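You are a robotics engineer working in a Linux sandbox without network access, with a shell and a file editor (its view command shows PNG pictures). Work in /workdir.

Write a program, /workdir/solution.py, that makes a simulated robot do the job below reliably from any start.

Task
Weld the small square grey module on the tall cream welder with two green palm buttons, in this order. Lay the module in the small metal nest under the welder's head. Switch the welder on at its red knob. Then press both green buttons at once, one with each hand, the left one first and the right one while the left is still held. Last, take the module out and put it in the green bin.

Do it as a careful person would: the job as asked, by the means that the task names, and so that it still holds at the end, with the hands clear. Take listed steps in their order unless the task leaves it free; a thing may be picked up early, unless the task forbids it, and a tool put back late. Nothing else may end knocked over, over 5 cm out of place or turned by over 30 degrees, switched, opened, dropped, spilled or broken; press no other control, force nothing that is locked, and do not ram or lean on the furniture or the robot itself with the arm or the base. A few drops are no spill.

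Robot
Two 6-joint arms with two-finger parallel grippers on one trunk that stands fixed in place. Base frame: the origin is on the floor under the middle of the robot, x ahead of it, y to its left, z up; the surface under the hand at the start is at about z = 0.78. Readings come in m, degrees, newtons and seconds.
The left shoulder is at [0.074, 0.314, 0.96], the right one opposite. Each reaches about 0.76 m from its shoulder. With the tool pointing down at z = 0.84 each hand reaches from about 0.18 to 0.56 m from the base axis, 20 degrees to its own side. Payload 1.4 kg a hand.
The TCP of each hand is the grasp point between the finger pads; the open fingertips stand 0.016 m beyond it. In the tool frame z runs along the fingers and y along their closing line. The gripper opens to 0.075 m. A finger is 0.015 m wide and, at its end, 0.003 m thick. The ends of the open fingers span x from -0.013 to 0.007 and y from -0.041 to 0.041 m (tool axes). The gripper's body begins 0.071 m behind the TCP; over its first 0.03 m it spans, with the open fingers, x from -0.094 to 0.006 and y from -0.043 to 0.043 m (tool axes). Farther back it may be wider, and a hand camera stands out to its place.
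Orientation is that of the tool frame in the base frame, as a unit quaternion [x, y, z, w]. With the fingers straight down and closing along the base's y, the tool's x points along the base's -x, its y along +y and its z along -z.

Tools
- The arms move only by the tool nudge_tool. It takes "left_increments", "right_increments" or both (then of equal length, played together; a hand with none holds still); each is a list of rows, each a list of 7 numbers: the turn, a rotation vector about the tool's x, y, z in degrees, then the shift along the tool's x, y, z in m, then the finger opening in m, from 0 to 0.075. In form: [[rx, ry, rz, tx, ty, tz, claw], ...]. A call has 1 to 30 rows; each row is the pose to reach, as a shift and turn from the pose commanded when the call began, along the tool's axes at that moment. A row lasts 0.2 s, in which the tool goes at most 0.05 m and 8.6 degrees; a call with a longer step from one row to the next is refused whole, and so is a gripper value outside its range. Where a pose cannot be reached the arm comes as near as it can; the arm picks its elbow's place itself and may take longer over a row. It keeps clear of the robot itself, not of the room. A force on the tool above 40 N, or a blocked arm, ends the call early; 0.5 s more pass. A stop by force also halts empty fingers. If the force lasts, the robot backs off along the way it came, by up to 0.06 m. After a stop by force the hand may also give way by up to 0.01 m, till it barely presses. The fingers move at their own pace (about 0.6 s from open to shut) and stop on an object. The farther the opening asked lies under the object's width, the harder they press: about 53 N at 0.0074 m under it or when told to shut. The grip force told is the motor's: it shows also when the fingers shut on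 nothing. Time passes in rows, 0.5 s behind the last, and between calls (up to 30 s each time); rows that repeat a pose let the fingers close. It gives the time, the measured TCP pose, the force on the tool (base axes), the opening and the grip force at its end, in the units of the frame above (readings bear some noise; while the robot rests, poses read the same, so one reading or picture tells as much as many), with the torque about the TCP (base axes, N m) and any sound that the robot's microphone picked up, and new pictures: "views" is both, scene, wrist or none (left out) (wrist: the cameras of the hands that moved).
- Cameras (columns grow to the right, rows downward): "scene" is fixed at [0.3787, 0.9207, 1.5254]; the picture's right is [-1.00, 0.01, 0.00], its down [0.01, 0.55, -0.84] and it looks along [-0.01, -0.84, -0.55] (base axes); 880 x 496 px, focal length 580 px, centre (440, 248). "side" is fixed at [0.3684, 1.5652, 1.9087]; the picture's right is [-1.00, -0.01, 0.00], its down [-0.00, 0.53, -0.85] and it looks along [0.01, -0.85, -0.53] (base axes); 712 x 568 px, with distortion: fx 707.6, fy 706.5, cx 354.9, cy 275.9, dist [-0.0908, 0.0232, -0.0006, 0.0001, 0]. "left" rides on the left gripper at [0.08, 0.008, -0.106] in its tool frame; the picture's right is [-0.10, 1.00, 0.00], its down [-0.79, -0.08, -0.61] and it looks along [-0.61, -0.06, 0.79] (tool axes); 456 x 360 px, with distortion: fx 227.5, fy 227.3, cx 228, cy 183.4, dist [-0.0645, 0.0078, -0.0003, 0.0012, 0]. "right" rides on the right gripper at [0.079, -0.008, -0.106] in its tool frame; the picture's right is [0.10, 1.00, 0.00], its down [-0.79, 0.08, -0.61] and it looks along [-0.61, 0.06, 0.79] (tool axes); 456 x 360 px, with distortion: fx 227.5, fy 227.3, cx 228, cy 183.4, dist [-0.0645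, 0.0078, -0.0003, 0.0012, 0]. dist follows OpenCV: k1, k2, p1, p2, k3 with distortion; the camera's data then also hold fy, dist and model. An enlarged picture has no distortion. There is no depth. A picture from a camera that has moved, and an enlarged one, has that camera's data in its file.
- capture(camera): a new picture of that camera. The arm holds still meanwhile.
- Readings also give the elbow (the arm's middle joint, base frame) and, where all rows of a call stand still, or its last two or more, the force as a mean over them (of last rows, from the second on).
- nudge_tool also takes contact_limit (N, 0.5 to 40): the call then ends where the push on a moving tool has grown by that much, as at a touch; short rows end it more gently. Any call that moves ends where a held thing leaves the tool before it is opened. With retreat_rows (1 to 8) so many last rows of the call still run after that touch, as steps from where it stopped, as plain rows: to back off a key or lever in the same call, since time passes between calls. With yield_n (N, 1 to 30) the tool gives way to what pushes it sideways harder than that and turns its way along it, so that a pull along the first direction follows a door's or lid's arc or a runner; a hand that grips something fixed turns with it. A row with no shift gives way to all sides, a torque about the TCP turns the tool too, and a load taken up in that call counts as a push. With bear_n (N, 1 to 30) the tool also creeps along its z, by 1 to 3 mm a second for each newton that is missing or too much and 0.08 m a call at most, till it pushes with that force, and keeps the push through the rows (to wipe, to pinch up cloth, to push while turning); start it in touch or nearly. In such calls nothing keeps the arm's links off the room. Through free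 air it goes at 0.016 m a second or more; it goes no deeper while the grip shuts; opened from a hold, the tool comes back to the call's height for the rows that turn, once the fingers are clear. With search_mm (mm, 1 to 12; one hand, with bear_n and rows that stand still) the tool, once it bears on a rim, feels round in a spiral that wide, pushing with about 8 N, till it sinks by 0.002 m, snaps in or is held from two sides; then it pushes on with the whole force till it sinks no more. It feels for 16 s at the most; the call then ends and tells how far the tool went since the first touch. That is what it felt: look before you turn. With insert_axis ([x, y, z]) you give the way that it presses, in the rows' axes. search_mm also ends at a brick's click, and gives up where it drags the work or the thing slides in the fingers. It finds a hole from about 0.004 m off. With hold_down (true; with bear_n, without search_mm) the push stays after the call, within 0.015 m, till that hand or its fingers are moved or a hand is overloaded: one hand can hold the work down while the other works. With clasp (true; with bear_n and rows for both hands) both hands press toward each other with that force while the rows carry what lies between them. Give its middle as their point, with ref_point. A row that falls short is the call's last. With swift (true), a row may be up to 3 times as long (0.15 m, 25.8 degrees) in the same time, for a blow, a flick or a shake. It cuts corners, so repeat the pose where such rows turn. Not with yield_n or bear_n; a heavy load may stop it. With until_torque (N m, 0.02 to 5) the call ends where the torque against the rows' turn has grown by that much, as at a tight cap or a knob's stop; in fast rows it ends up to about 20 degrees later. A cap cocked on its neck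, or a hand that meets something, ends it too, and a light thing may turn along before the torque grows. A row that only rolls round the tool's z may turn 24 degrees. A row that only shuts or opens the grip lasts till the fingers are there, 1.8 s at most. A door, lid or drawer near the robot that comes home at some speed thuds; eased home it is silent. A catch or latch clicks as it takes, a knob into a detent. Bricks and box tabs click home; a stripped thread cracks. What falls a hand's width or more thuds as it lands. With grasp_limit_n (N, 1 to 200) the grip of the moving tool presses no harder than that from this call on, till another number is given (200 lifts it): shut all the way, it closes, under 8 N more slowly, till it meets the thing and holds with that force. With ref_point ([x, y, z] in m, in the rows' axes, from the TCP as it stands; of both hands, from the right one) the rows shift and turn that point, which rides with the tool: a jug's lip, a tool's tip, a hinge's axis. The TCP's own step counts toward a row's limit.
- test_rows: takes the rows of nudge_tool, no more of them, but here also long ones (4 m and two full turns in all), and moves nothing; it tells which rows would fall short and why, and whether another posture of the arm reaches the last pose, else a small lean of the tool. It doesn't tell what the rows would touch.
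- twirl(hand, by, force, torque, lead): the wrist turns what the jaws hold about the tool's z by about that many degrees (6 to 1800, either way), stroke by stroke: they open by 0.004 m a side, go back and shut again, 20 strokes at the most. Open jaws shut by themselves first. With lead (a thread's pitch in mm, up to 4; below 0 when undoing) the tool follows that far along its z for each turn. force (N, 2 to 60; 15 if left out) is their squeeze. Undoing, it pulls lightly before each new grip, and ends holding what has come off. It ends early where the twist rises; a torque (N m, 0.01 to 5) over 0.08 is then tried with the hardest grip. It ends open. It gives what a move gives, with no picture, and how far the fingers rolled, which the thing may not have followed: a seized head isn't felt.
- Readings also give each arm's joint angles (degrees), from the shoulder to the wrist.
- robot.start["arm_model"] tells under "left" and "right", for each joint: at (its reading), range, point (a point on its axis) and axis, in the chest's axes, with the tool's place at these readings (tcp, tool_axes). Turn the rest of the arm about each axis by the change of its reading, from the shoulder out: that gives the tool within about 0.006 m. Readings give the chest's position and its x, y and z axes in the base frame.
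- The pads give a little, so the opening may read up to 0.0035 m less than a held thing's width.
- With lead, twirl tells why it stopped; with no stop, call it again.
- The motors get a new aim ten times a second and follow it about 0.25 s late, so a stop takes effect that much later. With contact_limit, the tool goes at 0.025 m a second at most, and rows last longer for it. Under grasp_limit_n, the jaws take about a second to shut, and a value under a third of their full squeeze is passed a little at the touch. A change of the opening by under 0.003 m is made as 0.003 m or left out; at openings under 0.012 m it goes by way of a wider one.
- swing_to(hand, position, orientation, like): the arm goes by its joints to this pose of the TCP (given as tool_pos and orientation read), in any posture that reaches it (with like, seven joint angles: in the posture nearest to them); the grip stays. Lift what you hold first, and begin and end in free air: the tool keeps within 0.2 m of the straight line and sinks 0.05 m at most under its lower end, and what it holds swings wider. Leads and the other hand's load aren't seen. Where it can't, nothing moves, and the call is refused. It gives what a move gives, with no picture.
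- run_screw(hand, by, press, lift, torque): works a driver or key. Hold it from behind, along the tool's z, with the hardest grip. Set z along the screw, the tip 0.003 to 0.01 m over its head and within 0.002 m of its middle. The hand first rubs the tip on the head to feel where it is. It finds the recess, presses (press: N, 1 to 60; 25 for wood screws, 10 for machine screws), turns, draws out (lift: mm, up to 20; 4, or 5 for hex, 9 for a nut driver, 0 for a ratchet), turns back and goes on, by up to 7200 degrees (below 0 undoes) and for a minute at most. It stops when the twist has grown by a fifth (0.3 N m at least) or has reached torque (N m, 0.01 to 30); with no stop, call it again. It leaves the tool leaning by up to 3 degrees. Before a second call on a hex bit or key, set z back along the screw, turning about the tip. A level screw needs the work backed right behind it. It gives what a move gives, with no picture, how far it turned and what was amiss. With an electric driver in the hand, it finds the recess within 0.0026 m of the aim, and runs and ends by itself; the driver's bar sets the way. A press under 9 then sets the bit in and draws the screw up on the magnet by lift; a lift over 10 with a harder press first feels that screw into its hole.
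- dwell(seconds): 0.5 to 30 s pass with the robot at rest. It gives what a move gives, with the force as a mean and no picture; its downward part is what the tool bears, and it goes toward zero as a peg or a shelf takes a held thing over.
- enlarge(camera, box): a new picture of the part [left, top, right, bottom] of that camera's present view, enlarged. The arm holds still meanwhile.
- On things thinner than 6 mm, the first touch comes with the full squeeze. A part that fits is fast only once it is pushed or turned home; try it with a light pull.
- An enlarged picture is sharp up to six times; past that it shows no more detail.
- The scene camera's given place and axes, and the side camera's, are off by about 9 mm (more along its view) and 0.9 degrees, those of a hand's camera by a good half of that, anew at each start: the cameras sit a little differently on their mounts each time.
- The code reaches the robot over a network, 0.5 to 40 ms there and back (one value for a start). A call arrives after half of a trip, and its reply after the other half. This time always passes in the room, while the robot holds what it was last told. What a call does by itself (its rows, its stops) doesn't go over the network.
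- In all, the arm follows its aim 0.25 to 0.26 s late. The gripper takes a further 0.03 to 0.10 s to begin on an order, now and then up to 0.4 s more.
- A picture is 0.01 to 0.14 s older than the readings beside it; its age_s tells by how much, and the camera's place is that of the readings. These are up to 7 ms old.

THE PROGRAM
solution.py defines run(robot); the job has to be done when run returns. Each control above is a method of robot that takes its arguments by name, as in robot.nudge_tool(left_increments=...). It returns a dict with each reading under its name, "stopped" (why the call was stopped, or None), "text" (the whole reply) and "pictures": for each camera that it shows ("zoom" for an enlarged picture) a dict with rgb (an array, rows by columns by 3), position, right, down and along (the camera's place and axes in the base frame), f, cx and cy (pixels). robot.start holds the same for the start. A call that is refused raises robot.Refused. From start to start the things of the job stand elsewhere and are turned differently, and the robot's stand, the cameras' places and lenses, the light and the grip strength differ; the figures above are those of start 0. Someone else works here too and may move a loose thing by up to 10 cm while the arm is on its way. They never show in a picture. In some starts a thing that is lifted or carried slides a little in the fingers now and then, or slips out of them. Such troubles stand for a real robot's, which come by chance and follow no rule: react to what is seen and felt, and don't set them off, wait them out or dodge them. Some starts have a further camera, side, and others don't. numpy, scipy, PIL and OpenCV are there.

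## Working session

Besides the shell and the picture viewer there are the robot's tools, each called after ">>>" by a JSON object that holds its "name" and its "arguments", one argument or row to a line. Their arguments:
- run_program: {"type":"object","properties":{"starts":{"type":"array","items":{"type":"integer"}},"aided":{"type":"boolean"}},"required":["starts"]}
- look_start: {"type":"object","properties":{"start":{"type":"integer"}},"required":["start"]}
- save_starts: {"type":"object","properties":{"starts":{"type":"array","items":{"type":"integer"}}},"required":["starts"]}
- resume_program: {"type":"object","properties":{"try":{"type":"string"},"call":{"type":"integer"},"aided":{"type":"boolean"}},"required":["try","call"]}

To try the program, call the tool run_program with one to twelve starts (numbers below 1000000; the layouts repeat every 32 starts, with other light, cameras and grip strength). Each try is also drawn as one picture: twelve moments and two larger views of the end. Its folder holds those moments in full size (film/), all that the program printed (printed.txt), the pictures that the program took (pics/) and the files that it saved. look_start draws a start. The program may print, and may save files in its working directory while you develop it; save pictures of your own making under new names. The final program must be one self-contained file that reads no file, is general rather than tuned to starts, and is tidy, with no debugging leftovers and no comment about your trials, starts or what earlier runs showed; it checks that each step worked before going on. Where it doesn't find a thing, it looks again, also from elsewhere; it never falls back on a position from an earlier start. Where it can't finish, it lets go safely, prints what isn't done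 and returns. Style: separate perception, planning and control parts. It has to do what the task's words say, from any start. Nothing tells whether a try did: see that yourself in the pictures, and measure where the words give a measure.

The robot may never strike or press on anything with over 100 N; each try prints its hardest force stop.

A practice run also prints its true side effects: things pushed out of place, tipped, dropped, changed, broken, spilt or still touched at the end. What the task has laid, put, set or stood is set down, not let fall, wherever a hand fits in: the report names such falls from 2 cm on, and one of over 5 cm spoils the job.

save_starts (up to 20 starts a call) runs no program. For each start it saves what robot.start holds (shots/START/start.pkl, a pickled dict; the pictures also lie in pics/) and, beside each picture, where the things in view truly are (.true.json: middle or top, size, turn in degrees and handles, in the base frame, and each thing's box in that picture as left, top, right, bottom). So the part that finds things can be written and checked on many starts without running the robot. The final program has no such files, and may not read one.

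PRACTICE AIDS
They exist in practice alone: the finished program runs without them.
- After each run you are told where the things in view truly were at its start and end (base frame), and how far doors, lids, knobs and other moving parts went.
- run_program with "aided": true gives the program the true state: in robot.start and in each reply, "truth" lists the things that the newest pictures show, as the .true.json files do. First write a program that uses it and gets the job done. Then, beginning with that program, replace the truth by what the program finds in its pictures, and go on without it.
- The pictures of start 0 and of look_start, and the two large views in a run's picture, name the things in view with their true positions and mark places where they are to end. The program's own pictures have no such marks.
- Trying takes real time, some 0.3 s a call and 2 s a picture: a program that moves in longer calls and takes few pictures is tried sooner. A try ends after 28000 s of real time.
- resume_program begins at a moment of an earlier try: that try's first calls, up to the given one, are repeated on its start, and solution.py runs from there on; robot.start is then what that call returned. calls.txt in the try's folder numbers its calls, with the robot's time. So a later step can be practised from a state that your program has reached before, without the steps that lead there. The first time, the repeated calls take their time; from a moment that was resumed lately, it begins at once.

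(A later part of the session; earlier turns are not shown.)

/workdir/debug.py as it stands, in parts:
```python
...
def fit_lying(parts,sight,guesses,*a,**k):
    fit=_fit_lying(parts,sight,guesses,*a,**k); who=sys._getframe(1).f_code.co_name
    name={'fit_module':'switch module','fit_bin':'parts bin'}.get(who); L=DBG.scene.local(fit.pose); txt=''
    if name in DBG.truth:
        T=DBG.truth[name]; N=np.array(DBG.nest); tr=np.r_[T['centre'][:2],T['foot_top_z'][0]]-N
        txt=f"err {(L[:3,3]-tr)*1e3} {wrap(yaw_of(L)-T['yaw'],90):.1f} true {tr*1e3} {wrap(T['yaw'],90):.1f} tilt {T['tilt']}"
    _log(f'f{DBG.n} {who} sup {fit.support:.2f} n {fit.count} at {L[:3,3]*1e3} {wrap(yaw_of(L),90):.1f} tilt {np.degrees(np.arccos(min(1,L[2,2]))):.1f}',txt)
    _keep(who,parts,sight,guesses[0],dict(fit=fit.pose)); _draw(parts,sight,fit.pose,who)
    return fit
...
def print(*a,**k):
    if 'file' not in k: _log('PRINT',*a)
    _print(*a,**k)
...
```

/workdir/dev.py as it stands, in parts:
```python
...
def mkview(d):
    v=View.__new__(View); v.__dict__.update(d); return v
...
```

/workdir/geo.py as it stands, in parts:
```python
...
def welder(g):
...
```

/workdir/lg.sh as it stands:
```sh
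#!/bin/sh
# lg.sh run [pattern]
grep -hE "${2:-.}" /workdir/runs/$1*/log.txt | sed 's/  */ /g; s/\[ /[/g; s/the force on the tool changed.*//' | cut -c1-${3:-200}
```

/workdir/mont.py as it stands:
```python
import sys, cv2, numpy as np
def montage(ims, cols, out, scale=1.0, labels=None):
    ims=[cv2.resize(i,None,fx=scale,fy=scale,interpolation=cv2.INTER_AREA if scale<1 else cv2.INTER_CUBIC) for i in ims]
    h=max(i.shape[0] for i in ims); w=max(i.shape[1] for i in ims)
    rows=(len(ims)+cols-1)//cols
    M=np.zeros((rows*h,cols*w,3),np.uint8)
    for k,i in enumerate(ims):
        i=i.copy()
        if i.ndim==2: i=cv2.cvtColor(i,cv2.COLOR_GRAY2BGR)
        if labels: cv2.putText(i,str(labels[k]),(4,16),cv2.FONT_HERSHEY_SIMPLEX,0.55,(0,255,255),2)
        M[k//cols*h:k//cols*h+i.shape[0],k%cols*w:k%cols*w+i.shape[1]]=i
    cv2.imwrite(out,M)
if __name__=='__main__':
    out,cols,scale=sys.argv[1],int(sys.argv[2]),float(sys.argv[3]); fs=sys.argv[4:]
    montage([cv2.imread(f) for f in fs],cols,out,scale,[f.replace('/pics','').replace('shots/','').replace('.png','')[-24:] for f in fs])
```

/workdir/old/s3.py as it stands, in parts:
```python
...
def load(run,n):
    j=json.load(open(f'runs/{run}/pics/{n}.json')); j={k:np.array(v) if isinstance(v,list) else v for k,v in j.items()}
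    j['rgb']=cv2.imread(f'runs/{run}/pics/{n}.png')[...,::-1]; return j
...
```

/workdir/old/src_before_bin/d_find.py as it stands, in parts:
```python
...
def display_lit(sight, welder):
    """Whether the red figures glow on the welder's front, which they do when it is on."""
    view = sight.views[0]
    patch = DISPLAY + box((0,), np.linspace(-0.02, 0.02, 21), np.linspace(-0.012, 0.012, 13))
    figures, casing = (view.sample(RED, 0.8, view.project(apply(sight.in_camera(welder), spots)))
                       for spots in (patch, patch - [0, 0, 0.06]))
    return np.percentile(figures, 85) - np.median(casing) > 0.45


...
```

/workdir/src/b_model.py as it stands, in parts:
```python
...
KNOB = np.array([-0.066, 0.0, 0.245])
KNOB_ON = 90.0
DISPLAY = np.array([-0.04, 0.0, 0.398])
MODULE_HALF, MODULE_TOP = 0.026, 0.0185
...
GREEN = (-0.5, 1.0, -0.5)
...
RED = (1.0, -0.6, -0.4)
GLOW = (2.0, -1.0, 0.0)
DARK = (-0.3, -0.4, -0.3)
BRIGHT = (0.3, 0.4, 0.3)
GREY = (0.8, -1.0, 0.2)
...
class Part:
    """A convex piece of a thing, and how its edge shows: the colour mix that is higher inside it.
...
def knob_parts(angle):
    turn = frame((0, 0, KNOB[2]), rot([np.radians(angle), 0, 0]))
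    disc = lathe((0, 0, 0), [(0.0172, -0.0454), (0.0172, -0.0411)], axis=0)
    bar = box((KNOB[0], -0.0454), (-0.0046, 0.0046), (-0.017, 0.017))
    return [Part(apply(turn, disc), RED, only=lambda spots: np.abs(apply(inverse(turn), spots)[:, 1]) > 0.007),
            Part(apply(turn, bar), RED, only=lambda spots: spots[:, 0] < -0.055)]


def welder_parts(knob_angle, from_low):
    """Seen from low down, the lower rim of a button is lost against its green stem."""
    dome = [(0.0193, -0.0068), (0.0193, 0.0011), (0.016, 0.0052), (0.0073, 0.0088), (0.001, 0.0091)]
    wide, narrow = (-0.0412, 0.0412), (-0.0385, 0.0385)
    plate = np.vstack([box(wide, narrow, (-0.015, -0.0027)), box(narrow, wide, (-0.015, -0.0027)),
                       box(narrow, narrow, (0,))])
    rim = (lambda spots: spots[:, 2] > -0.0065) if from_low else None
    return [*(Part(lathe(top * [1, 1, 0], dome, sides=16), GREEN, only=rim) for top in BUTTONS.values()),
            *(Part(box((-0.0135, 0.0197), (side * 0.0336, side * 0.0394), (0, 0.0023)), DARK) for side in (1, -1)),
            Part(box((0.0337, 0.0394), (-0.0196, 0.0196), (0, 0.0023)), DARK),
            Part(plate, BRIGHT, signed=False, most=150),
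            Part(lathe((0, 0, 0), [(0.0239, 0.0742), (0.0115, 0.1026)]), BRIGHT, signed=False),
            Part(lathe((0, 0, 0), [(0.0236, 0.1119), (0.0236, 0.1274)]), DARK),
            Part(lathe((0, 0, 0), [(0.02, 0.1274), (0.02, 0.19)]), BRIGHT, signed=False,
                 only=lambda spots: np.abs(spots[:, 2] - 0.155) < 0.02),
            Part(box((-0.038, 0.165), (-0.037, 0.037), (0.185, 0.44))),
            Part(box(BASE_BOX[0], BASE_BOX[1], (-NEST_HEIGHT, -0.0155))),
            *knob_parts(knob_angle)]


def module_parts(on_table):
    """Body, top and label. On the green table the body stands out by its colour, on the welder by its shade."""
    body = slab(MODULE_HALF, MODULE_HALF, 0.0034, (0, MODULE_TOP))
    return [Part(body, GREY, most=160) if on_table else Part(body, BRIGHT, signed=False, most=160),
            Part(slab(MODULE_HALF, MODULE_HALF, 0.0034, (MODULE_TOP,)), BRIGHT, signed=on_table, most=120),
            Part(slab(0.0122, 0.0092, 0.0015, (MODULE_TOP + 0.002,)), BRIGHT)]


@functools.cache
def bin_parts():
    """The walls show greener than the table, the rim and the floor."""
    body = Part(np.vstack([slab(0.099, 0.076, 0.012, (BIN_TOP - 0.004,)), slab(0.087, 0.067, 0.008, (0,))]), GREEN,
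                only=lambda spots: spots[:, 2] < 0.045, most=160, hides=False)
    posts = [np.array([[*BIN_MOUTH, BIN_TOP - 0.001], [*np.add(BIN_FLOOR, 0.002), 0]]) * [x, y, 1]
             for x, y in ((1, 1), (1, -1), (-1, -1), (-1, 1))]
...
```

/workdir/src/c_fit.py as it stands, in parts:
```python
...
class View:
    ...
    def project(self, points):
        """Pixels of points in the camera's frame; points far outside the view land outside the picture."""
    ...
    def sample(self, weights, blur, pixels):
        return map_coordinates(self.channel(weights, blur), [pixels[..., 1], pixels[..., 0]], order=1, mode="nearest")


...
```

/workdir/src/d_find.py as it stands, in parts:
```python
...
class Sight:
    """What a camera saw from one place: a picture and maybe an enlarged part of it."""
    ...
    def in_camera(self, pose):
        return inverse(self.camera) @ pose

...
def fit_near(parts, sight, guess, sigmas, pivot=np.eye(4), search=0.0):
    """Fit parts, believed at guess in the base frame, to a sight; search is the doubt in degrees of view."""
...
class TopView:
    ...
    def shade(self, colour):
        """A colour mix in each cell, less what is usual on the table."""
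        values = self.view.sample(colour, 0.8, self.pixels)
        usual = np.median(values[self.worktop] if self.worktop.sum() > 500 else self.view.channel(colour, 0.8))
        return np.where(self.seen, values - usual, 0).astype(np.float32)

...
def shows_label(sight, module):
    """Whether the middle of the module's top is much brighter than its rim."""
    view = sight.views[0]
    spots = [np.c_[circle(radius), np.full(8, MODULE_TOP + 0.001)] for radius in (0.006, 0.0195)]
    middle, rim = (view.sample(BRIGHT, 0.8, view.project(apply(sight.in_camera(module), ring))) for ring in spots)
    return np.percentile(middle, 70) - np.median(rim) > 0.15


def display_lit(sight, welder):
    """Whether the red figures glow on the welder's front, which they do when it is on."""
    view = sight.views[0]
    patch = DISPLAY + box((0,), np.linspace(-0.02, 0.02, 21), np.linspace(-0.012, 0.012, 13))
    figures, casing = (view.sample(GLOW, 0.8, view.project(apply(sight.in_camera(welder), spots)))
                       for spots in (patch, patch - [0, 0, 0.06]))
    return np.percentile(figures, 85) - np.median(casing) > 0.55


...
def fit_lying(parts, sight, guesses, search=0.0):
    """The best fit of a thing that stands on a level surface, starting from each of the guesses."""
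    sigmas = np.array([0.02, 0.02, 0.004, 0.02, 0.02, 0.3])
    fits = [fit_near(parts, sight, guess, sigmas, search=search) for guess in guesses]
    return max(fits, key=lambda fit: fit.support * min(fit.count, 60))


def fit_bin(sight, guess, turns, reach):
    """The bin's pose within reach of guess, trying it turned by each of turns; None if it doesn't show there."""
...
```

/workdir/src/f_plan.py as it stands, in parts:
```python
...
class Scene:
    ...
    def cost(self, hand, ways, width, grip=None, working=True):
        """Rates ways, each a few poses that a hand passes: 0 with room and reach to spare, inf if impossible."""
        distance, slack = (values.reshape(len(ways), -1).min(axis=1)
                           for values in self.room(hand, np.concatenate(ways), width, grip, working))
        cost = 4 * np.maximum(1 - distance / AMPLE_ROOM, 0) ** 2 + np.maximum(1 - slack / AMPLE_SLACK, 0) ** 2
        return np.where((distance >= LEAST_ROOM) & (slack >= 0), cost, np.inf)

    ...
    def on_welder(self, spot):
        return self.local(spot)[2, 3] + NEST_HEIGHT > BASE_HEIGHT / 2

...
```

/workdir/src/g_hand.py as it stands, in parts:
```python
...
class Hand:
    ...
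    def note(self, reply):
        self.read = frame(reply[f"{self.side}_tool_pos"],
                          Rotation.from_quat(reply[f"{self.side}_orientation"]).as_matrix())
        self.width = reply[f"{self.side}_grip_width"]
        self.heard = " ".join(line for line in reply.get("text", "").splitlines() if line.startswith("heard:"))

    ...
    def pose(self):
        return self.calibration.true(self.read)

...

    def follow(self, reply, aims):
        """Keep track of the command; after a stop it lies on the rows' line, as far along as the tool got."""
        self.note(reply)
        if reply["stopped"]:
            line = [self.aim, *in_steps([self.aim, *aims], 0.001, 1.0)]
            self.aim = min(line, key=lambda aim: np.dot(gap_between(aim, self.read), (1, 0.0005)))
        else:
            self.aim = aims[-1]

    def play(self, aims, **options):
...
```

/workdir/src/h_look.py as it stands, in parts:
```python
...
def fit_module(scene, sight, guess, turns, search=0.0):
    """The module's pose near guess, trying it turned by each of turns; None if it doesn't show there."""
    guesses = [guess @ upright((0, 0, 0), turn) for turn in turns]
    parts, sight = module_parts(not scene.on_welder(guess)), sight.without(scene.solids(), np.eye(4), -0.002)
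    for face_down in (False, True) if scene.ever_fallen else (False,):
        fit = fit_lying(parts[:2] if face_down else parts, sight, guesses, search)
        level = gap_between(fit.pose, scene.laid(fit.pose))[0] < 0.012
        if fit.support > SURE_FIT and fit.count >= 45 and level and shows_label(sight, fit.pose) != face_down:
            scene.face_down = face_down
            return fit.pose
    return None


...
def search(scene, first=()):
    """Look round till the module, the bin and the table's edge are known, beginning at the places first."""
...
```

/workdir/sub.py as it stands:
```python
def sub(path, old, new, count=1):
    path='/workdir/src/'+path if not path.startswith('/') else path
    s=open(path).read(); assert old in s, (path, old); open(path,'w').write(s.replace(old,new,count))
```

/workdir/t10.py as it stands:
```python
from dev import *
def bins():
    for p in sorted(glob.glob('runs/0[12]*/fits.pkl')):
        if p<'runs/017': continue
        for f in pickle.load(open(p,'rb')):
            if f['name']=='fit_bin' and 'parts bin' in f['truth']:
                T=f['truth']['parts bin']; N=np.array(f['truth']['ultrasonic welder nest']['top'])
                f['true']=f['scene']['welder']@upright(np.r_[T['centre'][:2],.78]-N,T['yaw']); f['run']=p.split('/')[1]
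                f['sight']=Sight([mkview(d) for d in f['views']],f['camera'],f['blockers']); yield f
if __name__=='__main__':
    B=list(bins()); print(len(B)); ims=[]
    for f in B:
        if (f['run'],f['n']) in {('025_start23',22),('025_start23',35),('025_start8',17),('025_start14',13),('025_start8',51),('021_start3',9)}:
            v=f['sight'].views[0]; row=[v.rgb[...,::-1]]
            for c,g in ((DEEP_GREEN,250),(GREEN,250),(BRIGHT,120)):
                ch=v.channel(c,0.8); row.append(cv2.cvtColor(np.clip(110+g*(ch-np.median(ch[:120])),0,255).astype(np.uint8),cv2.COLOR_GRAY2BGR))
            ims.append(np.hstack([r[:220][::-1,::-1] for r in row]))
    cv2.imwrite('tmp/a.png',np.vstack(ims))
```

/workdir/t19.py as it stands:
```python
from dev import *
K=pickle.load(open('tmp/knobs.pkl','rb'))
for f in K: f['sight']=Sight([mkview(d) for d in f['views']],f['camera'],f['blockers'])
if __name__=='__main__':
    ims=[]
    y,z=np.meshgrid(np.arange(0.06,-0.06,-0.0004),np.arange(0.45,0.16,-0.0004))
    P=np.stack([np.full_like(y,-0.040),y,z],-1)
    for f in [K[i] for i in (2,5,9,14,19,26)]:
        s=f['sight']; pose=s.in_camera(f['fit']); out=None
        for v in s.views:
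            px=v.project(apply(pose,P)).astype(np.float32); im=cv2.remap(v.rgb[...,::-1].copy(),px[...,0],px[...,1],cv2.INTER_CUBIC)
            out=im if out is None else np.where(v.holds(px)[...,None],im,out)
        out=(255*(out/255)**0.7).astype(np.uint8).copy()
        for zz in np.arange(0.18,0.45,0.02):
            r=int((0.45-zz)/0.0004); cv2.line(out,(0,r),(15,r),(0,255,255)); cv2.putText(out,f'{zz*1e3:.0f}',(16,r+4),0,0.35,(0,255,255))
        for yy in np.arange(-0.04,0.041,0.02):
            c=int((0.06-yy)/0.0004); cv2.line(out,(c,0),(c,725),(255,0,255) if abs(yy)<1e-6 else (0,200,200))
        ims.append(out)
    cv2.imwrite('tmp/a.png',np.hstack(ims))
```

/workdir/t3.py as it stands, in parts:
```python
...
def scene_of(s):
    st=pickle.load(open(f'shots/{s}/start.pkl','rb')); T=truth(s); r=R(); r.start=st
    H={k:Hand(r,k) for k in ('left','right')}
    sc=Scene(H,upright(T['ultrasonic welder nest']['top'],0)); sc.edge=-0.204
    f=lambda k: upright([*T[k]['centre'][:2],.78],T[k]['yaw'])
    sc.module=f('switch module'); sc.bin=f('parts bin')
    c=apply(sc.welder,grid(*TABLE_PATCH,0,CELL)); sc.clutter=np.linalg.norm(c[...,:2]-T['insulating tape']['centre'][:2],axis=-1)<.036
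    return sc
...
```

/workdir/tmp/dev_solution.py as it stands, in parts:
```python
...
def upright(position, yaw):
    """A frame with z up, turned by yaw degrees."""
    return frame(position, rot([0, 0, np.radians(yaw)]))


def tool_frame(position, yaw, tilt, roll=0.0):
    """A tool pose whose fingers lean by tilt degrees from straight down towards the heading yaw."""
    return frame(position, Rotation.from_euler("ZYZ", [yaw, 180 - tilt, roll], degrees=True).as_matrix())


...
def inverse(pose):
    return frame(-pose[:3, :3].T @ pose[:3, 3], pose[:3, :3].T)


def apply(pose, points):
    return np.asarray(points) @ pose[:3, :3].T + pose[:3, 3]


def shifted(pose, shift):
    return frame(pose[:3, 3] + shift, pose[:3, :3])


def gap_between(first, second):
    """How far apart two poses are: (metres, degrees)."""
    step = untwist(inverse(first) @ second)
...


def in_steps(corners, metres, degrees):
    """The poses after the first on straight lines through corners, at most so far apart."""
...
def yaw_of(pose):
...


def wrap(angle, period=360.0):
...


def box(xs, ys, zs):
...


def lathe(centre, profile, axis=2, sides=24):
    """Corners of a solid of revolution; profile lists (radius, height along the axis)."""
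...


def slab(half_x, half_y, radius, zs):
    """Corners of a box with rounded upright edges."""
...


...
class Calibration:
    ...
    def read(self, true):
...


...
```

```bash
cd /workdir && grep -h STOPPED runs/0*/log.txt | sed 's/^\[[^]]*\] //; s/row [0-9]*/row N/; s/[0-9]\+\.\?[0-9]* N/X N/g; s/(left hand)\|(right hand)//' | sort | uniq -c | sort -rn | cut -c1-330; grep -hE 'stopped in' runs/0*/printed.txt | sed 's/^.*stopped in/stopped in/; s/row [0-9]*/row N/; s/[0-9]\+\.\?[0-9]* N/X N/g; s/(left hand)\|(right hand)//' | cut -c1-200| sort | uniq -c | sort -rn | head -5
python3 - <<'E'
import pickle,numpy as np
from dev import *
m,p,a=pickle.load(open('runs/027_start18/moves.pkl','rb'))
for q in p[-16:]:
    print(q['side'],q['who'][:3],q['t'],q['stopped'],(q['read'][:3,3]*1e3).round(0),((q['real'][:3,3]-q['read'][:3,3])*1e3).round(0),round(gap_between(q['real'],q['read'])[1]),np.round(q['joints']),q['force'])
E
```

```text
     28 STOPPED stopped in row N : the force on the tool changed by as much as was asked; the commanded pose now lies on the row's line, as far along as the tool got
     11 STOPPED stopped in row N : the held thing left the tool; the commanded pose is now the measured one
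      1 STOPPED stopped in row N : the force on the tool passed its limit at X N (the readings are from after the stop); the commanded pose is now the measured one
      1 STOPPED stopped in row N : the arm was blocked (hand on something outside); the commanded pose is now the measured one
      2 stopped in row N : the held thing left the tool; the commanded pose is now the measured one).
      1 stopped in row N : the force on the tool passed its limit at X N (the readings are from after the stop); the commanded pose is now the measured one).
      1 stopped in row N : the force on the tool changed by as much as was asked; the commanded pose now lies on the row's line, as far along as the tool got [-136.3  -60.9  -26.7] [-1.6  0.7 -0.4] t: 37.2
      1 stopped in row N : the force on the tool changed by as much as was asked; the commanded pose now lies on the row's line, as far along as the tool got [-135.8  -60.4  -27. ] [-0.2 -0.4  0.2] t: 37.0
      1 stopped in row N : the force on the tool changed by as much as was asked; the commanded pose now lies on the row's line, as far along as the tool got [-135.7  -60.4  -27.2] [ 0.5 -0.9  1.4] t: 55.5
right ['correct', '_cor', 'reach'] 187.3 False [ 598.   63. 1083.] [ 2.  0. -5.] 1 [ 44.  42.   0.  74. -34. 134.  -5.] [-5.2, -3.2, 1.4]
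right ['correct', '_cor', 'reach'] 188.2 False [ 598.   61. 1083.] [-0. -2.  3.] 0 [ 44.  42.   0.  74. -34. 134.  -5.] [0.7, 0.9, -0.3]
right ['feel', '_f', 'turn_knob'] 190.3 False [ 612.   61. 1084.] [14. -1. -5.] 2 [ 44.  45.   0.  68. -29. 135.  -5.] [-17.0, -8.4, -0.3]
right ['roll', 'turn_knob', 'switch_on'] 193.5 False [ 610.   62. 1099.] [ 15.  -2. -19.] 4 [ 41.  40.   0.  79. -38. 135.  54.] [-15.0, -2.7, 4.5]
right ['set_opening', '_s', 'turn_knob'] 196.2 False [ 610.   57. 1087.] [15.  4. -8.] 5 [ 41.  40.   0.  80. -38. 136.  54.] [-23.5, -9.1, -0.1]
right ['roll', 'turn_knob', 'switch_on'] 198.8 True [ 607.   58. 1094.] [ 18.   2. -15.] 6 [ 41.  41.   0.  83. -40. 137.  89.] [2.4, 3.3, 2.2]
right ['set_opening', '_s', 'turn_knob'] 200.1 False [ 607.   59. 1096.] [ 19.   2. -16.] 6 [ 41.  41.   0.  84. -40. 136.  90.] [0.8, 0.5, 0.3]
right ['turn_knob', 'switch_on', 'run'] 204.4 False [ 549.   59. 1092.] [ 17.   1. -18.] 6 [ 49.  36.   0.  82. -36. 144.  -4.] [-0.8, -1.6, -2.2]
right ['move', '_p', 'reach'] 205.3 False [ 547.   62. 1098.] [ 18.  -2. -22.] 6 [ 50.  36.   0.  81. -35. 145.  -5.] [-0.8, -0.5, 0.8]
left ['relax', 'let_go', 'run'] 206.1 False [ 295.  403. 1002.] [-0. -0.  0.] 0 [-24.  -8.   0. 107.  66.  83. -25.] [3.3, -0.5, 2.4]
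left ['set_opening', '_s', 'let_go'] 207.2 False [ 296.  403. 1001.] [-1. -0.  0.] 0 [-24.  -8.   0. 107.  66.  83. -25.] [0.7, -0.4, -0.5]
left ['let_go', 'run', 'run'] 208.0 False [ 296.  402. 1011.] [-1.  0.  3.] 0 [-24.  -8.   0. 105.  68.  83. -25.] [-2.3, 0.4, -3.4]
right ['relax', 'let_go', 'run'] 208.7 False [ 534.   61. 1113.] [ 15.   1. -16.] 5 [ 52.  36.   0.  77. -30. 152.  -4.] [0.6, -0.5, 0.2]
right ['set_opening', '_s', 'let_go'] 210.0 False [ 533.   62. 1112.] [ 16.  -0. -16.] 5 [ 52.  36.   0.  77. -30. 152.  -4.] [-2.7, -3.8, -1.1]
right ['let_go', 'run', 'run'] 210.7 False [ 534.   63. 1121.] [ 15.  -1. -12.] 5 [ 52.  36.   0.  75. -28. 152.  -4.] [-2.3, -3.2, -2.3]
right ['move', '_p', 'go'] 215.3 False [ 240. -356. 1020.] [ 55. -29.  -9.] 5 [-20. -25.   0. 115.  72.  83. -14.] [-1.6, 1.9, -0.6]
```

```bash
cd /workdir && cat > slips.py <<'E'
from dev import *
import re
for d in sorted(glob.glob('runs/*_start*')):
    if d<'runs/'+(sys.argv[1] if len(sys.argv)>1 else '017') or not os.path.exists(d+'/log.txt'): continue
    L=open(d+'/log.txt').read().split('\n')
    if not any('left the tool' in l or 'slipped' in l for l in L): continue
    P=pickle.load(open(d+'/moves.pkl','rb')) if os.path.exists(d+'/moves.pkl') else None
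    grips=[i for i,l in enumerate(L) if re.search(r'opening \w+ 0.0 -> 0.0(4[6-9]|5)',l)]
    out=[]
    for i,l in enumerate(L):
        if 'Trying again: the module slipped' in l:
            g=max([k for k in grips if k<i],default=0); t=lambda s: float(s[5:10])
            nxt=next((m for m in L[i:] if 'fit_module' in m and 'true' in m),''); pl=next((m for m in L[i::-1] if 'PLAN' in m),''); before=next((m for m in L[i::-1] if 'TRUE' in m),'')
            out.append(f"   grip#{grips.index(g)+1 if g else 0} +{t(l)-t(L[g]):.0f}s {pl[17:32]} from {before[before.find('TRUE')+5:][:22]} landed {nxt[nxt.find('true')+5:]}")
    print(d[5:],len(grips),'grips'); print(re.sub(' +',' ','\n'.join(out)))
E
python3 slips.py; ls -d runs/02[1-7]* | wc -l
```

```text
026_start17 4 grips
 grip#3 +2s right tilt 36 y from [-127. -235. -45.] ya landed [-129. -235. -45.] -1.0 tilt 0
026_start8 7 grips
 grip#1 +5s left tilt 25 ya from [-33. 237. -45.] yaw 1 landed [-137. 182. -45.] -7.0 tilt 0
 grip#5 +3s right tilt 52 y from [-128. -157. -45.] ya landed [ -58. -204. -45.] 0.0 tilt 0
027_start15 7 grips
 grip#1 +1s left tilt 67 ya from [-131. 275. -45.] ya landed [-134. 280. -45.] -42.0 tilt 0
027_start2 6 grips
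 grip#2 +4s left tilt 67 ya from [-134. 121. -45.] ya landed [-127. 53. -45.] 1.0 tilt 0
 grip#3 +7s left tilt 67 ya from [-127. 53. -45.] ya landed [-80. 2. -17.] -16.0 tilt 0
027_start6 5 grips
 grip#1 +4s left tilt 67 ya from [-155. 88. -45.] ya landed [-149. 23. -45.] -15.0 tilt 180
 grip#3 +5s left tilt 67 ya from [-3. -1. 0.] yaw 0 ti landed [-139. 21. -45.] -26.0 tilt 0
 grip#4 +5s left tilt 40 ya from [-139. 21. -45.] ya landed [-136. -79. -45.] -12.0 tilt 0
25
```

```bash
cd /workdir && ./lg.sh 027_start6 'fit_module|feel|PLAN|Trying' 170 | sed 's/rot \[[^]]*\]//; s/edge.*//' | head -50
```

```text
[28 33] f7 fit_module sup 0.97 n 154 at [-154.6 88.3 -42.6] -28.7 tilt 0.3 err [0.4 0.3 2.4] -0.7 true [-155. 88. -45.] -28.0 tilt 0
[35 42] f11 fit_module sup 0.95 n 503 at [-153.9 88.6 -42.6] -28.6 tilt 0.3 err [1.1 0.6 2.4] -0.6 true [-155. 88. -45.] -28.0 tilt 0
[35 42] PLAN left tilt 67 yaw -29 -> [0. 0. 0.] 0 cost 2.2 
[39 46] f13 fit_module sup 0.72 n 533 at [-153.8 86.7 -40.7] -28.7 tilt 0.7 err [1.2 -1.3 4.3] -0.7 true [-155. 88. -45.] -28.0 tilt 0
[47 54] feel left short 2.4 miss [0.8 -1.2 2.3]  TRUE [-155. 88. -45.] yaw -28 tilt 0
[50 60] PRINT Trying again: the module slipped out of the fingers.
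[57 67] f16 fit_module sup 0.23 n 263 at [-79.3 2.9 -43. ] -0.1 tilt 0.1 err [69.7 -20.1 2. ] 14.9 true [-149. 23. -45.] -15.0 tilt 180
[57 67] f17 fit_module sup 0.27 n 213 at [-79.6 -1.5 -42.8] -0.2 tilt 0.2 err [69.4 -24.5 2.2] 14.8 true [-149. 23. -45.] -15.0 tilt 180
[61 70] f19 fit_module sup 0.21 n 201 at [-75. -9.7 -44.1] -0.1 tilt 0.2 err [74. -32.7 0.9] 14.9 true [-149. 23. -45.] -15.0 tilt 180
[61 70] f20 fit_module sup 0.25 n 174 at [-76.1 -5.7 -43.2] -0.3 tilt 0.3 err [72.9 -28.7 1.8] 14.7 true [-149. 23. -45.] -15.0 tilt 180
[64 74] f22 fit_module sup 0.72 n 40 at [-52.2 -296.5 -41.9] 20.5 tilt 0.0 err [96.8 -319.5 3.1] 35.5 true [-149. 23. -45.] -15.0 tilt 180
[64 74] f23 fit_module sup 0.78 n 32 at [-51.8 -296.7 -41.8] 12.3 tilt 0.1 err [97.2 -319.7 3.2] 27.3 true [-149. 23. -45.] -15.0 tilt 180
[64 74] f24 fit_module sup 0.70 n 149 at [-148.1 23.3 -45.6] -15.8 tilt 0.4 err [0.9 0.3 -0.6] -0.8 true [-149. 23. -45.] -15.0 tilt 180
[64 74] f25 fit_module sup 0.83 n 125 at [-148.1 23.3 -45.6] -15.8 tilt 0.4 err [0.9 0.3 -0.6] -0.8 true [-149. 23. -45.] -15.0 tilt 180
[68 78] f27 fit_module sup 0.75 n 502 at [-147.9 23.3 -44.5] -15.0 tilt 1.1 err [1.1 0.3 0.5] -0.0 true [-149. 23. -45.] -15.0 tilt 180
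[68 78] f28 fit_module sup 0.93 n 404 at [-147.9 23.3 -44.5] -15.0 tilt 1.1 err [1.1 0.3 0.5] -0.0 true [-149. 23. -45.] -15.0 tilt 180
[68 78] PLAN left tilt 67 yaw -15 -> [0. 0. 0.] 0 cost 2.2 
[72 82] f30 fit_module sup 0.60 n 525 at [-148.1 22.1 -41.5] -14.0 tilt 1.0 err [0.9 -0.9 3.5] 1.0 true [-149. 23. -45.] -15.0 tilt 180
[72 82] f31 fit_module sup 0.70 n 447 at [-148.1 22.1 -41.5] -14.0 tilt 1.0 err [0.9 -0.9 3.5] 1.0 true [-149. 23. -45.] -15.0 tilt 180
[81 91] feel left short 1.7 miss [0.3 0.9 1.7]  TRUE [-149. 23. -45.] yaw -15 tilt 180
[91 102] feel left short 7.1 miss [0.5 -2.7 7.1]  TRUE [-3. -2. 0.] yaw -1 tilt 180
[96 107] feel left short 7.3 miss [0.8 -1.3 7.3]  TRUE [-3. -1. 0.] yaw 0 tilt 180
[106 119] f35 fit_module sup 0.74 n 468 at [-2.5 -0.8 -0.5] -0.3 tilt 0.7 err [0.5 0.2 -0.5] -0.3 true [-3. -1. 0.] 0.0 tilt 180
[106 119] f36 fit_module sup 0.91 n 384 at [-2.5 -0.8 -0.5] -0.3 tilt 0.7 err [0.5 0.2 -0.5] -0.3 true [-3. -1. 0.] 0.0 tilt 180
[114 129] feel left short 0.3 miss [-0.2 -0.8 1.8]  TRUE [-3. -1. 0.] yaw 0 tilt 180
[161 201] f42 fit_module sup 0.76 n 465 at [-2.4 -1. -0.6] -0.4 tilt 0.7 err [0.6 0. -0.6] -0.4 true [-3. -1. 0.] 0.0 tilt 180
[161 201] f43 fit_module sup 0.92 n 383 at [-2.4 -1. -0.6] -0.4 tilt 0.7 err [0.6 0. -0.6] -0.4 true [-3. -1. 0.] 0.0 tilt 180
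[161 201] PLAN left tilt 67 yaw -0 -> [-133. -160. -45.] 0 cost 3.0 
[169 216] feel left short 1.4 miss [1.1 0.5 1.4]  TRUE [-3. -1. 0.] yaw 0 tilt 180
[173 222] PRINT Trying again: the module slipped out of the fingers.
[180 229] f46 fit_module sup 0.25 n 257 at [-79.7 -4.9 -43.5] -0.1 tilt 0.1 err [59.3 -25.9 1.5] 25.9 true [-139. 21. -45.] -26.0 tilt 0
[180 229] f47 fit_module sup 0.27 n 218 at [-79.1 -0.4 -43.9] -0.1 tilt 0.1 err [59.9 -21.4 1.1] 25.9 true [-139. 21. -45.] -26.0 tilt 0
[184 233] f49 fit_module sup 0.23 n 194 at [-74. -2.4 -45.5] 0.0 tilt 0.2 err [65. -23.4 -0.5] 26.0 true [-139. 21. -45.] -26.0 tilt 0
[184 233] f50 fit_module sup 0.26 n 168 at [-73.8 -2.7 -45.7] 0.1 tilt 0.2 err [65.2 -23.7 -0.7] 26.1 true [-139. 21. -45.] -26.0 tilt 0
[187 237] f52 fit_module sup 0.91 n 140 at [-138.5 21.2 -42.9] -27.1 tilt 0.6 err [0.5 0.2 2.1] -1.1 true [-139. 21. -45.] -26.0 tilt 0
[191 241] f54 fit_module sup 0.87 n 509 at [-138.4 21.2 -42.5] -26.4 tilt 0.4 err [0.6 0.2 2.5] -0.4 true [-139. 21. -45.] -26.0 tilt 0
[191 241] PLAN left tilt 40 yaw -26 -> [-133. -160. -45.] 0 cost 2.0 
[195 249] f56 fit_module sup 0.84 n 552 at [-136.8 20.6 -42.5] -26.4 tilt 0.8 err [2.2 -0.4 2.5] -0.4 true [-139. 21. -45.] -26.0 tilt 0
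[199 254] feel left short 0.3 miss [0.1 0.4 0.2]  TRUE [-139. 21. -45.] yaw -26 tilt 0
[202 260] PRINT Trying again: the module slipped out of the fingers.
[209 266] f58 fit_module sup 0.20 n 512 at [-139.9 -105.1 -42.7] -11.0 tilt 0.6 err [-3.9 -26.1 2.3] 1.0 true [-136. -79. -45.] -12.0 tilt 0
[209 266] f59 fit_module sup 0.23 n 413 at [-140.2 -106.9 -42.8] -10.6 tilt 0.6 err [-4.2 -27.9 2.2] 1.4 true [-136. -79. -45.] -12.0 tilt 0
[213 269] f61 fit_module sup 0.29 n 431 at [-124.4 -152.2 -39.5] 16.2 tilt 0.3 err [11.6 -73.2 5.5] 28.2 true [-136. -79. -45.] -12.0 tilt 0
[213 269] f62 fit_module sup 0.30 n 366 at [-122.6 -148.7 -38.4] 15.5 tilt 0.3 err [13.4 -69.7 6.6] 27.5 true [-136. -79. -45.] -12.0 tilt 0
[217 278] f64 fit_module sup 0.78 n 106 at [-135.1 -78.5 -43.1] -10.9 tilt 0.6 err [0.9 0.5 1.9] 1.1 true [-136. -79. -45.] -12.0 tilt 0
[222 287] f66 fit_module sup 0.90 n 481 at [-136.5 -78.2 -42.7] -12.1 tilt 0.1 err [-0.5 0.8 2.3] -0.1 true [-136. -79. -45.] -12.0 tilt 0
[222 287] PLAN right tilt 40 yaw -12 -> [-101.8 -301.2 -41. ] 32 cost 1.4 
[227 302] f68 fit_module sup 0.79 n 593 at [-136.3 -78.6 -42.4] -12.2 tilt 0.8 err [-0.3 0.4 2.6] -0.2 true [-136. -79. -45.] -12.0 tilt 0
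[231 307] feel right short -0.3 miss [-0.9 0.3 -0.3]  TRUE [-136. -79. -45.] yaw -12 tilt 0
[242 324] feel right short 9.4 miss [3. 0.6 9.3]  TRUE [-103. -298. -41.] yaw 32 tilt 3
```

```bash
cd /workdir && cp -r src old/src_027 && cat > e1.py <<'E'
from sub import sub
sub('b_model.py','''    disc = lathe((0, 0, 0), [(0.0172, -0.0454), (0.0172, -0.0411)], axis=0)
    bar = box((KNOB[0], -0.0454), (-0.0046, 0.0046), (-0.017, 0.017))
    return [Part(apply(turn, disc), RED, only=lambda spots: np.abs(apply(inverse(turn), spots)[:, 1]) > 0.007),
            Part(apply(turn, bar), RED, only=lambda spots: spots[:, 0] < -0.055)]
''','''    disc = lathe((0, 0, 0), [(0.0177, -0.0427), (0.0177, -0.0411)], axis=0)
    bar = box((KNOB[0], -0.0427), (-0.0058, 0.0058), (-0.0185, 0.0185))
    return [Part(apply(turn, disc), RED, only=lambda spots: np.abs(apply(inverse(turn), spots)[:, 1]) > 0.008),
            Part(apply(turn, bar))]
''')
sub('b_model.py','''            Part(box((-0.038, 0.165), (-0.037, 0.037), (0.185, 0.44))),
''','''            Part(lathe(LAMP, [(0.0052, 0), (0.0042, -0.0022)], axis=0, sides=12), GREEN),
            Part(DISPLAY + box((0, 0.003), (-0.03, 0.03), (-0.0143, 0.0143)), DARK),
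            Part(box((-0.038, 0.165), (-0.037, 0.037), (0.185, 0.44))),
''')
sub('b_model.py','DISPLAY = np.array([-0.04, 0.0, 0.398])','LAMP, DISPLAY = np.array([-0.042, 0.0, 0.3413]), np.array([-0.0422, 0.0, 0.3902])')
sub('d_find.py','np.linspace(-0.012, 0.012, 13))','np.linspace(-0.008, 0.008, 9))')
sub('d_find.py','patch - [0, 0, 0.06]','patch - [0, 0, 0.028]')
sub('g_hand.py','''    def follow(self, reply, aims):
        """Keep track of the command; after a stop it lies on the rows' line, as far along as the tool got."""
        self.note(reply)
        if reply["stopped"]:
            line = [self.aim, *in_steps([self.aim, *aims], 0.001, 1.0)]
            self.aim = min(line, key=lambda aim: np.dot(gap_between(aim, self.read), (1, 0.0005)))
        else:
            self.aim = aims[-1]
''','''    def follow(self, reply, aims):
        """Keep track of the command; a stop sets it to the measured pose."""
        self.note(reply)
        self.aim = self.read if reply["stopped"] else aims[-1]
''')
E
python3 e1.py; cat > t21.py <<'E'
from t19 import *
for f in K:
    s=f['sight']; out=[]
    for search in (2.5,7):
        fit=fit_near(welder_parts(0,False),s,f['guess'],f['sigmas'],f['pivot'],search)
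        out.append(f"{fit.support:.2f} n{fit.count} {((apply(fit.pose,KNOB)-apply(f['guess'],KNOB))*1e3).round(1)}")
    v=s.views[0]; patch=DISPLAY+box((0,),np.linspace(-0.02,0.02,21),np.linspace(-0.008,0.008,9))
    a,b=(v.sample(GLOW,0.8,v.project(apply(s.in_camera(fit.pose),q))) for q in (patch,patch-[0,0,.028]))
    print(f['run'],round(f['on']),*out,'glow',(np.percentile(a,85)-np.median(b)).round(2))
E
python3 t21.py
```

```text
024_start0 0 0.82 n166 [-7.6  1.   3.9] 0.82 n166 [-7.6  1.   3.9] glow -1.07
024_start0 90 0.73 n191 [0.6 2.4 0.8] 0.73 n191 [0.6 2.4 0.8] glow 1.15
024_start23 0 0.83 n206 [ 3.5 -0.7 -1.7] 0.84 n206 [ 3.5 -0.7 -1.7] glow -1.7
024_start23 90 0.72 n198 [-0.   2.1  1. ] 0.72 n198 [-0.   2.1  1. ] glow 1.08
024_start4 0 0.85 n218 [ 4.6  1.4 -2.2] 0.85 n218 [ 4.6  1.4 -2.2] glow -1.06
024_start4 90 0.68 n214 [-1.3  0.3  0.3] 0.68 n214 [-1.3  0.3  0.3] glow 1.44
024_start8 0 0.87 n208 [ 1.3 -1.8  3.1] 0.87 n208 [ 1.3 -1.8  3.1] glow -1.29
024_start8 90 0.76 n204 [ 2.  -0.2  1.5] 0.76 n204 [ 2.  -0.2  1.5] glow 1.22
025_start14 0 0.89 n188 [-1.2 -3.6  5.3] 0.89 n188 [-1.2 -3.6  5.3] glow -1.43
025_start14 90 0.77 n204 [1.9 0.  1.5] 0.77 n204 [1.9 0.  1.5] glow 1.18
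025_start29 0 0.83 n206 [ 6.6 -4.  -3.4] 0.83 n206 [ 6.6 -4.  -3.4] glow -1.21
025_start29 90 0.71 n207 [1.  1.8 0.9] 0.70 n207 [1.  1.8 0.9] glow 1.2
025_start8 0 0.84 n197 [ 1.8 -1.4  3.5] 0.84 n197 [ 1.8 -1.4  3.5] glow -1.21
025_start8 90 0.67 n207 [1.3 0.  1.3] 0.67 n207 [1.2 0.  1.3] glow 1.22
026_start12 0 0.80 n164 [-3.9  3.7  5.5] 0.80 n164 [-3.9  3.7  5.5] glow -1.07
026_start14 0 0.94 n187 [-0.9 -3.8  5.5] 0.94 n187 [-0.9 -3.8  5.5] glow -1.35
026_start14 90 0.79 n207 [1.6 0.2 1.7] 0.79 n207 [1.6 0.2 1.7] glow 1.18
026_start17 0 0.83 n211 [ 0.7 -2.6  3.3] 0.83 n211 [ 0.7 -2.6  3.3] glow -1.59
026_start17 90 0.75 n211 [ 0.2 -0.1  1. ] 0.75 n211 [ 0.2 -0.1  1. ] glow 0.9
026_start20 0 0.89 n216 [ 4.5 -0.4 -2.5] 0.89 n216 [ 4.5 -0.4 -2.5] glow -1.39
026_start20 90 0.75 n215 [-0.4 -0.4  1.4] 0.75 n215 [-0.4 -0.4  1.4] glow 1.15
026_start23 0 0.85 n208 [ 3.6 -1.3 -1.8] 0.85 n208 [ 3.6 -1.3 -1.8] glow -1.7
026_start23 90 0.74 n199 [0.2 2.1 1. ] 0.74 n199 [0.2 2.1 1. ] glow 1.05
026_start8 0 0.93 n199 [ 1.1 -1.7  3. ] 0.93 n199 [ 1.1 -1.7  3. ] glow -1.27
026_start8 90 0.73 n215 [2.1 0.2 2. ] 0.73 n215 [2.1 0.2 2. ] glow 1.17
027_start1 0 0.91 n220 [ 2.8 -2.1  0.3] 0.91 n220 [ 2.8 -2.1  0.3] glow -1.63
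027_start1 90 0.72 n221 [ 0.7 -0.2  1.9] 0.72 n221 [ 0.7 -0.2  1.9] glow 1.01
027_start15 0 0.92 n185 [-2.1  2.5  2.8] 0.92 n185 [-2.1  2.5  2.8] glow -1.11
027_start15 90 0.71 n202 [1.4 2.6 1.1] 0.71 n202 [1.4 2.6 1.1] glow 1.38
027_start18 0 0.54 n170 [-12.4  -8.5   8.7] 0.77 n168 [-12.9  -8.7   8.6] glow -1.05
027_start18 0 0.78 n157 [-12.4  -9.   10.1] 0.78 n157 [-12.4  -9.   10.1] glow -1.09
027_start18 0 0.75 n163 [-12.7  -8.6   9.8] 0.75 n163 [-12.7  -8.6   9.8] glow -1.12
027_start2 0 0.88 n192 [ 0.2 -0.2  1.1] 0.88 n192 [ 0.2 -0.2  1.1] glow -1.24
027_start2 90 0.76 n192 [0.1 0.5 1.6] 0.76 n192 [0.1 0.5 1.6] glow 1.08
027_start5 0 0.81 n195 [ 1.3  1.4 -0.3] 0.81 n195 [ 1.3  1.4 -0.3] glow -1.08
027_start5 90 0.67 n195 [-1.9 -0.1 -0. ] 0.67 n195 [-1.9 -0.1 -0. ] glow 1.44
027_start6 0 0.89 n205 [ 0.9  0.  -0.4] 0.89 n205 [ 0.9  0.  -0.4] glow -1.1
027_start6 0 0.70 n202 [-0.6  2.6  1.2] 0.70 n202 [-0.6  2.6  1.2] glow 1.12
```

```bash
cd /workdir && nproc && cat > t22.py <<'E'
from dev import *
from multiprocessing import Pool
def items():
    for p in sorted(glob.glob('runs/02[4-9]*/fits.pkl')+glob.glob('runs/0[3-9]*/fits.pkl')):
        last=None
        for f in pickle.load(open(p,'rb')):
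            if f['name']!='fit_module' or 'switch module' not in f['truth']: continue
            key=(f['camera'].tobytes(),f['guess'].tobytes())
            if key==last: continue
            last=key; f['run']=p.split('/')[1]; yield f
def job(f):
    T=f['truth']['switch module']; N=np.array(f['truth']['ultrasonic welder nest']['top']); W=f['scene']['welder']
    s=Sight([mkview(d) for d in f['views']],f['camera'],f['blockers']); near=len(s.views)>1
    true=np.r_[T['centre'][:2],T['foot_top_z'][0]]-N; low=apply(inverse(W),f['guess'][:3,3])[2]<-0.03
    out=[]
    for variant in (low,False):
        parts=module_parts(variant); parts=parts[:2] if T['tilt']>150 else parts
        fit=fit_lying(parts,s,[f['guess']@upright((0,0,0),t) for t in ((0,90) if near else range(0,180,30))],3 if near else 0)
        L=inverse(W)@fit.pose; err=np.linalg.norm((L[:3,3]-true)[:2]); ye=abs(wrap(yaw_of(L)-T['yaw'],90))
        out.append((fit.support,fit.count,err<0.008 and ye<5,err,shows_label(s,fit.pose)!=(T['tilt']>150)))
    return f['run'],f['n'],near,low,out
if __name__=='__main__':
    with Pool(4) as P: R=P.map(job,list(items()),chunksize=4)
    pickle.dump(R,open('tmp/t22.pkl','wb'))
    for near in (1,0):
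      for low in (1,0):
        for k in (0,1) if low else (0,):
            S=[r[4][k] for r in R if r[2]==near and r[3]==low]
            good=[s[0] for s in S if s[2]]; bad=sorted([(round(s[0],2),s[1],round(s[3]*1e3),bool(s[4])) for s in S if not s[2] and s[1]>=45])[-5:]
            print('near',near,'table',low,'variant',k,len(good),np.percentile(good,[0,5,10,25,50]).round(2) if good else '', 'bad',bad)
E
OMP_NUM_THREADS=1 python3 t22.py
```

```text
2
near 1 table 1 variant 0 194 [0.54 0.61 0.63 0.8  0.85] bad [(0.25, 257, 65, True), (0.27, 213, 74, False), (0.29, 431, 74, False), (0.35, 527, 17, False), (0.38, 528, 17, False)]
near 1 table 1 variant 1 193 [0.73 0.79 0.81 0.85 0.92] bad [(0.35, 229, 69, False), (0.37, 430, 76, False), (0.41, 525, 17, False), (0.44, 528, 17, False), (0.46, 200, 74, True)]
near 1 table 0 variant 0 51 [0.8  0.84 0.86 0.92 0.94] bad [(0.32, 485, 57, False), (0.37, 471, 56, False)]
near 0 table 1 variant 0 31 [0.73 0.76 0.8  0.84 0.93] bad [(0.38, 94, 97, False), (0.39, 101, 101, False), (0.4, 83, 119, False), (0.43, 96, 131, False), (0.49, 49, 111, False)]
near 0 table 1 variant 1 31 [0.77 0.8  0.84 0.89 0.92] bad [(0.42, 95, 130, False), (0.44, 70, 23, True), (0.47, 95, 208, True), (0.49, 63, 28, True), (0.55, 49, 110, False)]
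near 0 table 0 variant 0 1 [0.91 0.91 0.91 0.91 0.91] bad [(0.35, 78, 358, False), (0.4, 72, 130, False), (0.42, 107, 114, False), (0.44, 45, 314, False), (0.45, 56, 321, False)]
```

```bash
cd /workdir && cat > t23.py <<'E'
from t3 import *
sc=scene_of(0); h=sc.hands['left']; print(np.degrees([h.arm.low,h.arm.high]).round())
for s in (0,4,8,2,23):
    sc=scene_of(s); sc.module=None; print(s,sc.welder[:3,3])
    for h in sc.hands.values():
      for y in ((0.08,) if h.side=='left' else (-0.04,)):
        print(h.side,'rows tilt, cols yaw -180..165; TCP 26mm up')
        for tilt in (-45,-35,-24,-12,0,12,24,45,55,66):
            c=sc.cost(h,[[sc.welder@tool_frame([-0.14,y,-0.045+0.028],yaw,tilt)] for yaw in range(-180,180,15)],0.064)
            print(f'{tilt:4d}',''.join('.' if not np.isfinite(k) else str(min(9,int(k))) for k in c))
    if s==4: break
E
python3 t23.py
```

```text
[[-148.  -88.   15.  -88.    2. -118.]
 [ 173.  118.  175.   88.  178.  118.]]
0 [0.59  0.1   0.825]
left rows tilt, cols yaw -180..165; TCP 26mm up
 -45 ...222............22....
 -35 ...0002...........10....
 -24 ...0000...........00....
 -12 ...0000.......2..100....
   0 ...000002....101200.....
  12 ....000000000000000.....
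  24 ....000000000000000.....
  45 .....1000000000000......
  55 .....311100000001.......
  66 .........0000000........
right rows tilt, cols yaw -180..165; TCP 26mm up
 -45 ......................22
 -35 ......................00
 -24 ......................00
 -12 .......2..............0.
   0 .......01.............0.
  12 ........................
  24 ..........00000000000...
  45 ..........0000000.......
  55 ..........0000001.......
  66 ..........000000........
4 [0.69  0.    0.825]
left rows tilt, cols yaw -180..165; TCP 26mm up
 -45 ...2..............2.....
 -35 ...0..............1.....
 -24 ...0..............0.....
 -12 ...0..............0.....
   0 ...0..............0.....
  12 ........................
  24 ......0000000000........
  45 ......0000000000........
  55 ......1110000000........
  66 .........0000000........
right rows tilt, cols yaw -180..165; TCP 26mm up
 -45 .....................23.
 -35 .....................00.
 -24 ......................0.
 -12 ......0.................
   0 ........................
  12 ........................
  24 ...........0000000......
  45 .........00000000.......
  55 .........00000001.......
  66 .........0000000........
```

```bash
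cd /workdir && cat > e2.py <<'E'
from sub import sub
sub('b_model.py','''def module_parts(on_table):
    """Body, top and label. On the green table the body stands out by its colour, on the welder by its shade."""
    body = slab(MODULE_HALF, MODULE_HALF, 0.0034, (0, MODULE_TOP))
    return [Part(body, GREY, most=160) if on_table else Part(body, BRIGHT, signed=False, most=160),
            Part(slab(MODULE_HALF, MODULE_HALF, 0.0034, (MODULE_TOP,)), BRIGHT, signed=on_table, most=120),
''','''@functools.cache
def module_parts():
    """Body, top and label."""
    return [Part(slab(MODULE_HALF, MODULE_HALF, 0.0034, (0, MODULE_TOP)), BRIGHT, signed=False, most=160),
            Part(slab(MODULE_HALF, MODULE_HALF, 0.0034, (MODULE_TOP,)), BRIGHT, signed=False, most=120),
''')
sub('h_look.py','module_parts(not scene.on_welder(guess))','module_parts()')
sub('d_find.py','key=lambda fit: fit.support * min(fit.count, 60))','key=lambda fit: (fit.support - 0.4) * fit.count)')
sub('d_find.py','np.median(casing) > 0.55','np.median(casing) > 0.45')
E
python3 e2.py; cat > t24.py <<'E'
from t10 import *
from multiprocessing import Pool
import itertools
def job(f):
    out=[]; rng=np.random.default_rng(f['n']); s=f['sight']; near=s.camera[2,3]<0.78+0.16
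    for k in range(2):
        a=rng.uniform(0,6.28); g=shifted(f['true'],rng.uniform(0.03,.1)*np.array([np.cos(a),np.sin(a),0]))@upright((0,0,0),rng.uniform(-8,8))
        t=time.time(); r=fit_bin(s,g,np.arange(-15,16,7.5) if near or k else np.arange(0,180,7.5),0.12)
        out.append('none' if r is None else f"{np.linalg.norm((r-f['true'])[:2,3])*1e3:.0f}mm/{wrap(yaw_of(r)-yaw_of(f['true']),180):.0f}")
    return f"{f['run'][1:]}:{f['n']} {'N' if near else 'F'} "+' '.join(out)
if __name__=='__main__':
    B=[f for f in bins() if f['run']>'025']
    with Pool(2) as P: print(' | '.join(P.map(job,B)))
E
time OMP_NUM_THREADS=1 python3 t24.py
```

```text
25_start14:7 F 3mm/-1 3mm/-1 | 25_start14:11 F none none | 25_start14:13 F 5mm/0 5mm/0 | 25_start23:11 F 7mm/0 7mm/0 | 25_start23:13 F 7mm/0 7mm/0 | 25_start23:16 F none none | 25_start23:18 F 8mm/0 8mm/0 | 25_start23:20 F none none | 25_start23:22 F 8mm/1 8mm/1 | 25_start23:25 F none none | 25_start23:27 F 3mm/-0 3mm/-0 | 25_start23:33 F 7mm/0 7mm/0 | 25_start23:35 F 7mm/0 7mm/0 | 25_start29:9 F 7mm/0 7mm/0 | 25_start29:31 N 6mm/1 none | 25_start8:7 F 4mm/-2 5mm/-3 | 25_start8:10 F 2mm/0 2mm/0 | 25_start8:14 F 5mm/0 5mm/0 | 25_start8:15 F 5mm/0 5mm/0 | 25_start8:17 F 3mm/0 3mm/0 | 25_start8:19 F 2mm/-0 2mm/-0 | 25_start8:51 N 4mm/0 4mm/0 | 25_start8:56 N 4mm/0 4mm/0 | 25_start8:61 N none 5mm/0 | 25_start8:66 N 5mm/-0 none | 25_start8:71 N 5mm/-0 5mm/-0 | 25_start8:76 N 5mm/-0 5mm/-0 | 26_start12:7 F none none | 26_start12:10 F 8mm/0 8mm/0 | 26_start14:7 F 5mm/-1 5mm/-1 | 26_start14:34 N none 9mm/0 | 26_start17:9 F none none | 26_start17:11 F 16mm/-0 16mm/-0 | 26_start17:33 N none 9mm/0 | 26_start20:9 F 1mm/1 1mm/1 | 26_start20:31 N 4mm/0 none | 26_start23:11 F 7mm/0 7mm/0 | 26_start23:29 F 5mm/0 6mm/-0 | 26_start8:7 F 4mm/-2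 4mm/-2 | 26_start8:58 N 6mm/-0 6mm/-0 | 27_start1:9 F 4mm/-0 3mm/-0 | 27_start1:39 F none 5mm/-0 | 27_start10:9 F 4mm/-0 4mm/-0 | 27_start12:7 F none none | 27_start12:10 F 8mm/0 7mm/0 | 27_start15:9 F 3mm/1 3mm/1 | 27_start15:43 F none none | 27_start15:48 F 3mm/1 2mm/1 | 27_start18:7 F none none | 27_start18:10 F 5mm/2 5mm/2 | 27_start2:9 F 3mm/0 3mm/0 | 27_start2:60 N 5mm/0 5mm/0 | 27_start2:68 F 4mm/1 4mm/1 | 27_start5:9 F 2mm/1 3mm/0 | 27_start5:32 F 1mm/0 1mm/0 | 27_start5:36 F none none | 27_start5:38 F 4mm/-0 4mm/-0 | 27_start6:9 F 7mm/0 6mm/0 | 27_start6:69 N none none
real	0m37.583s
user	1m6.027s
sys	0m4.827s
```

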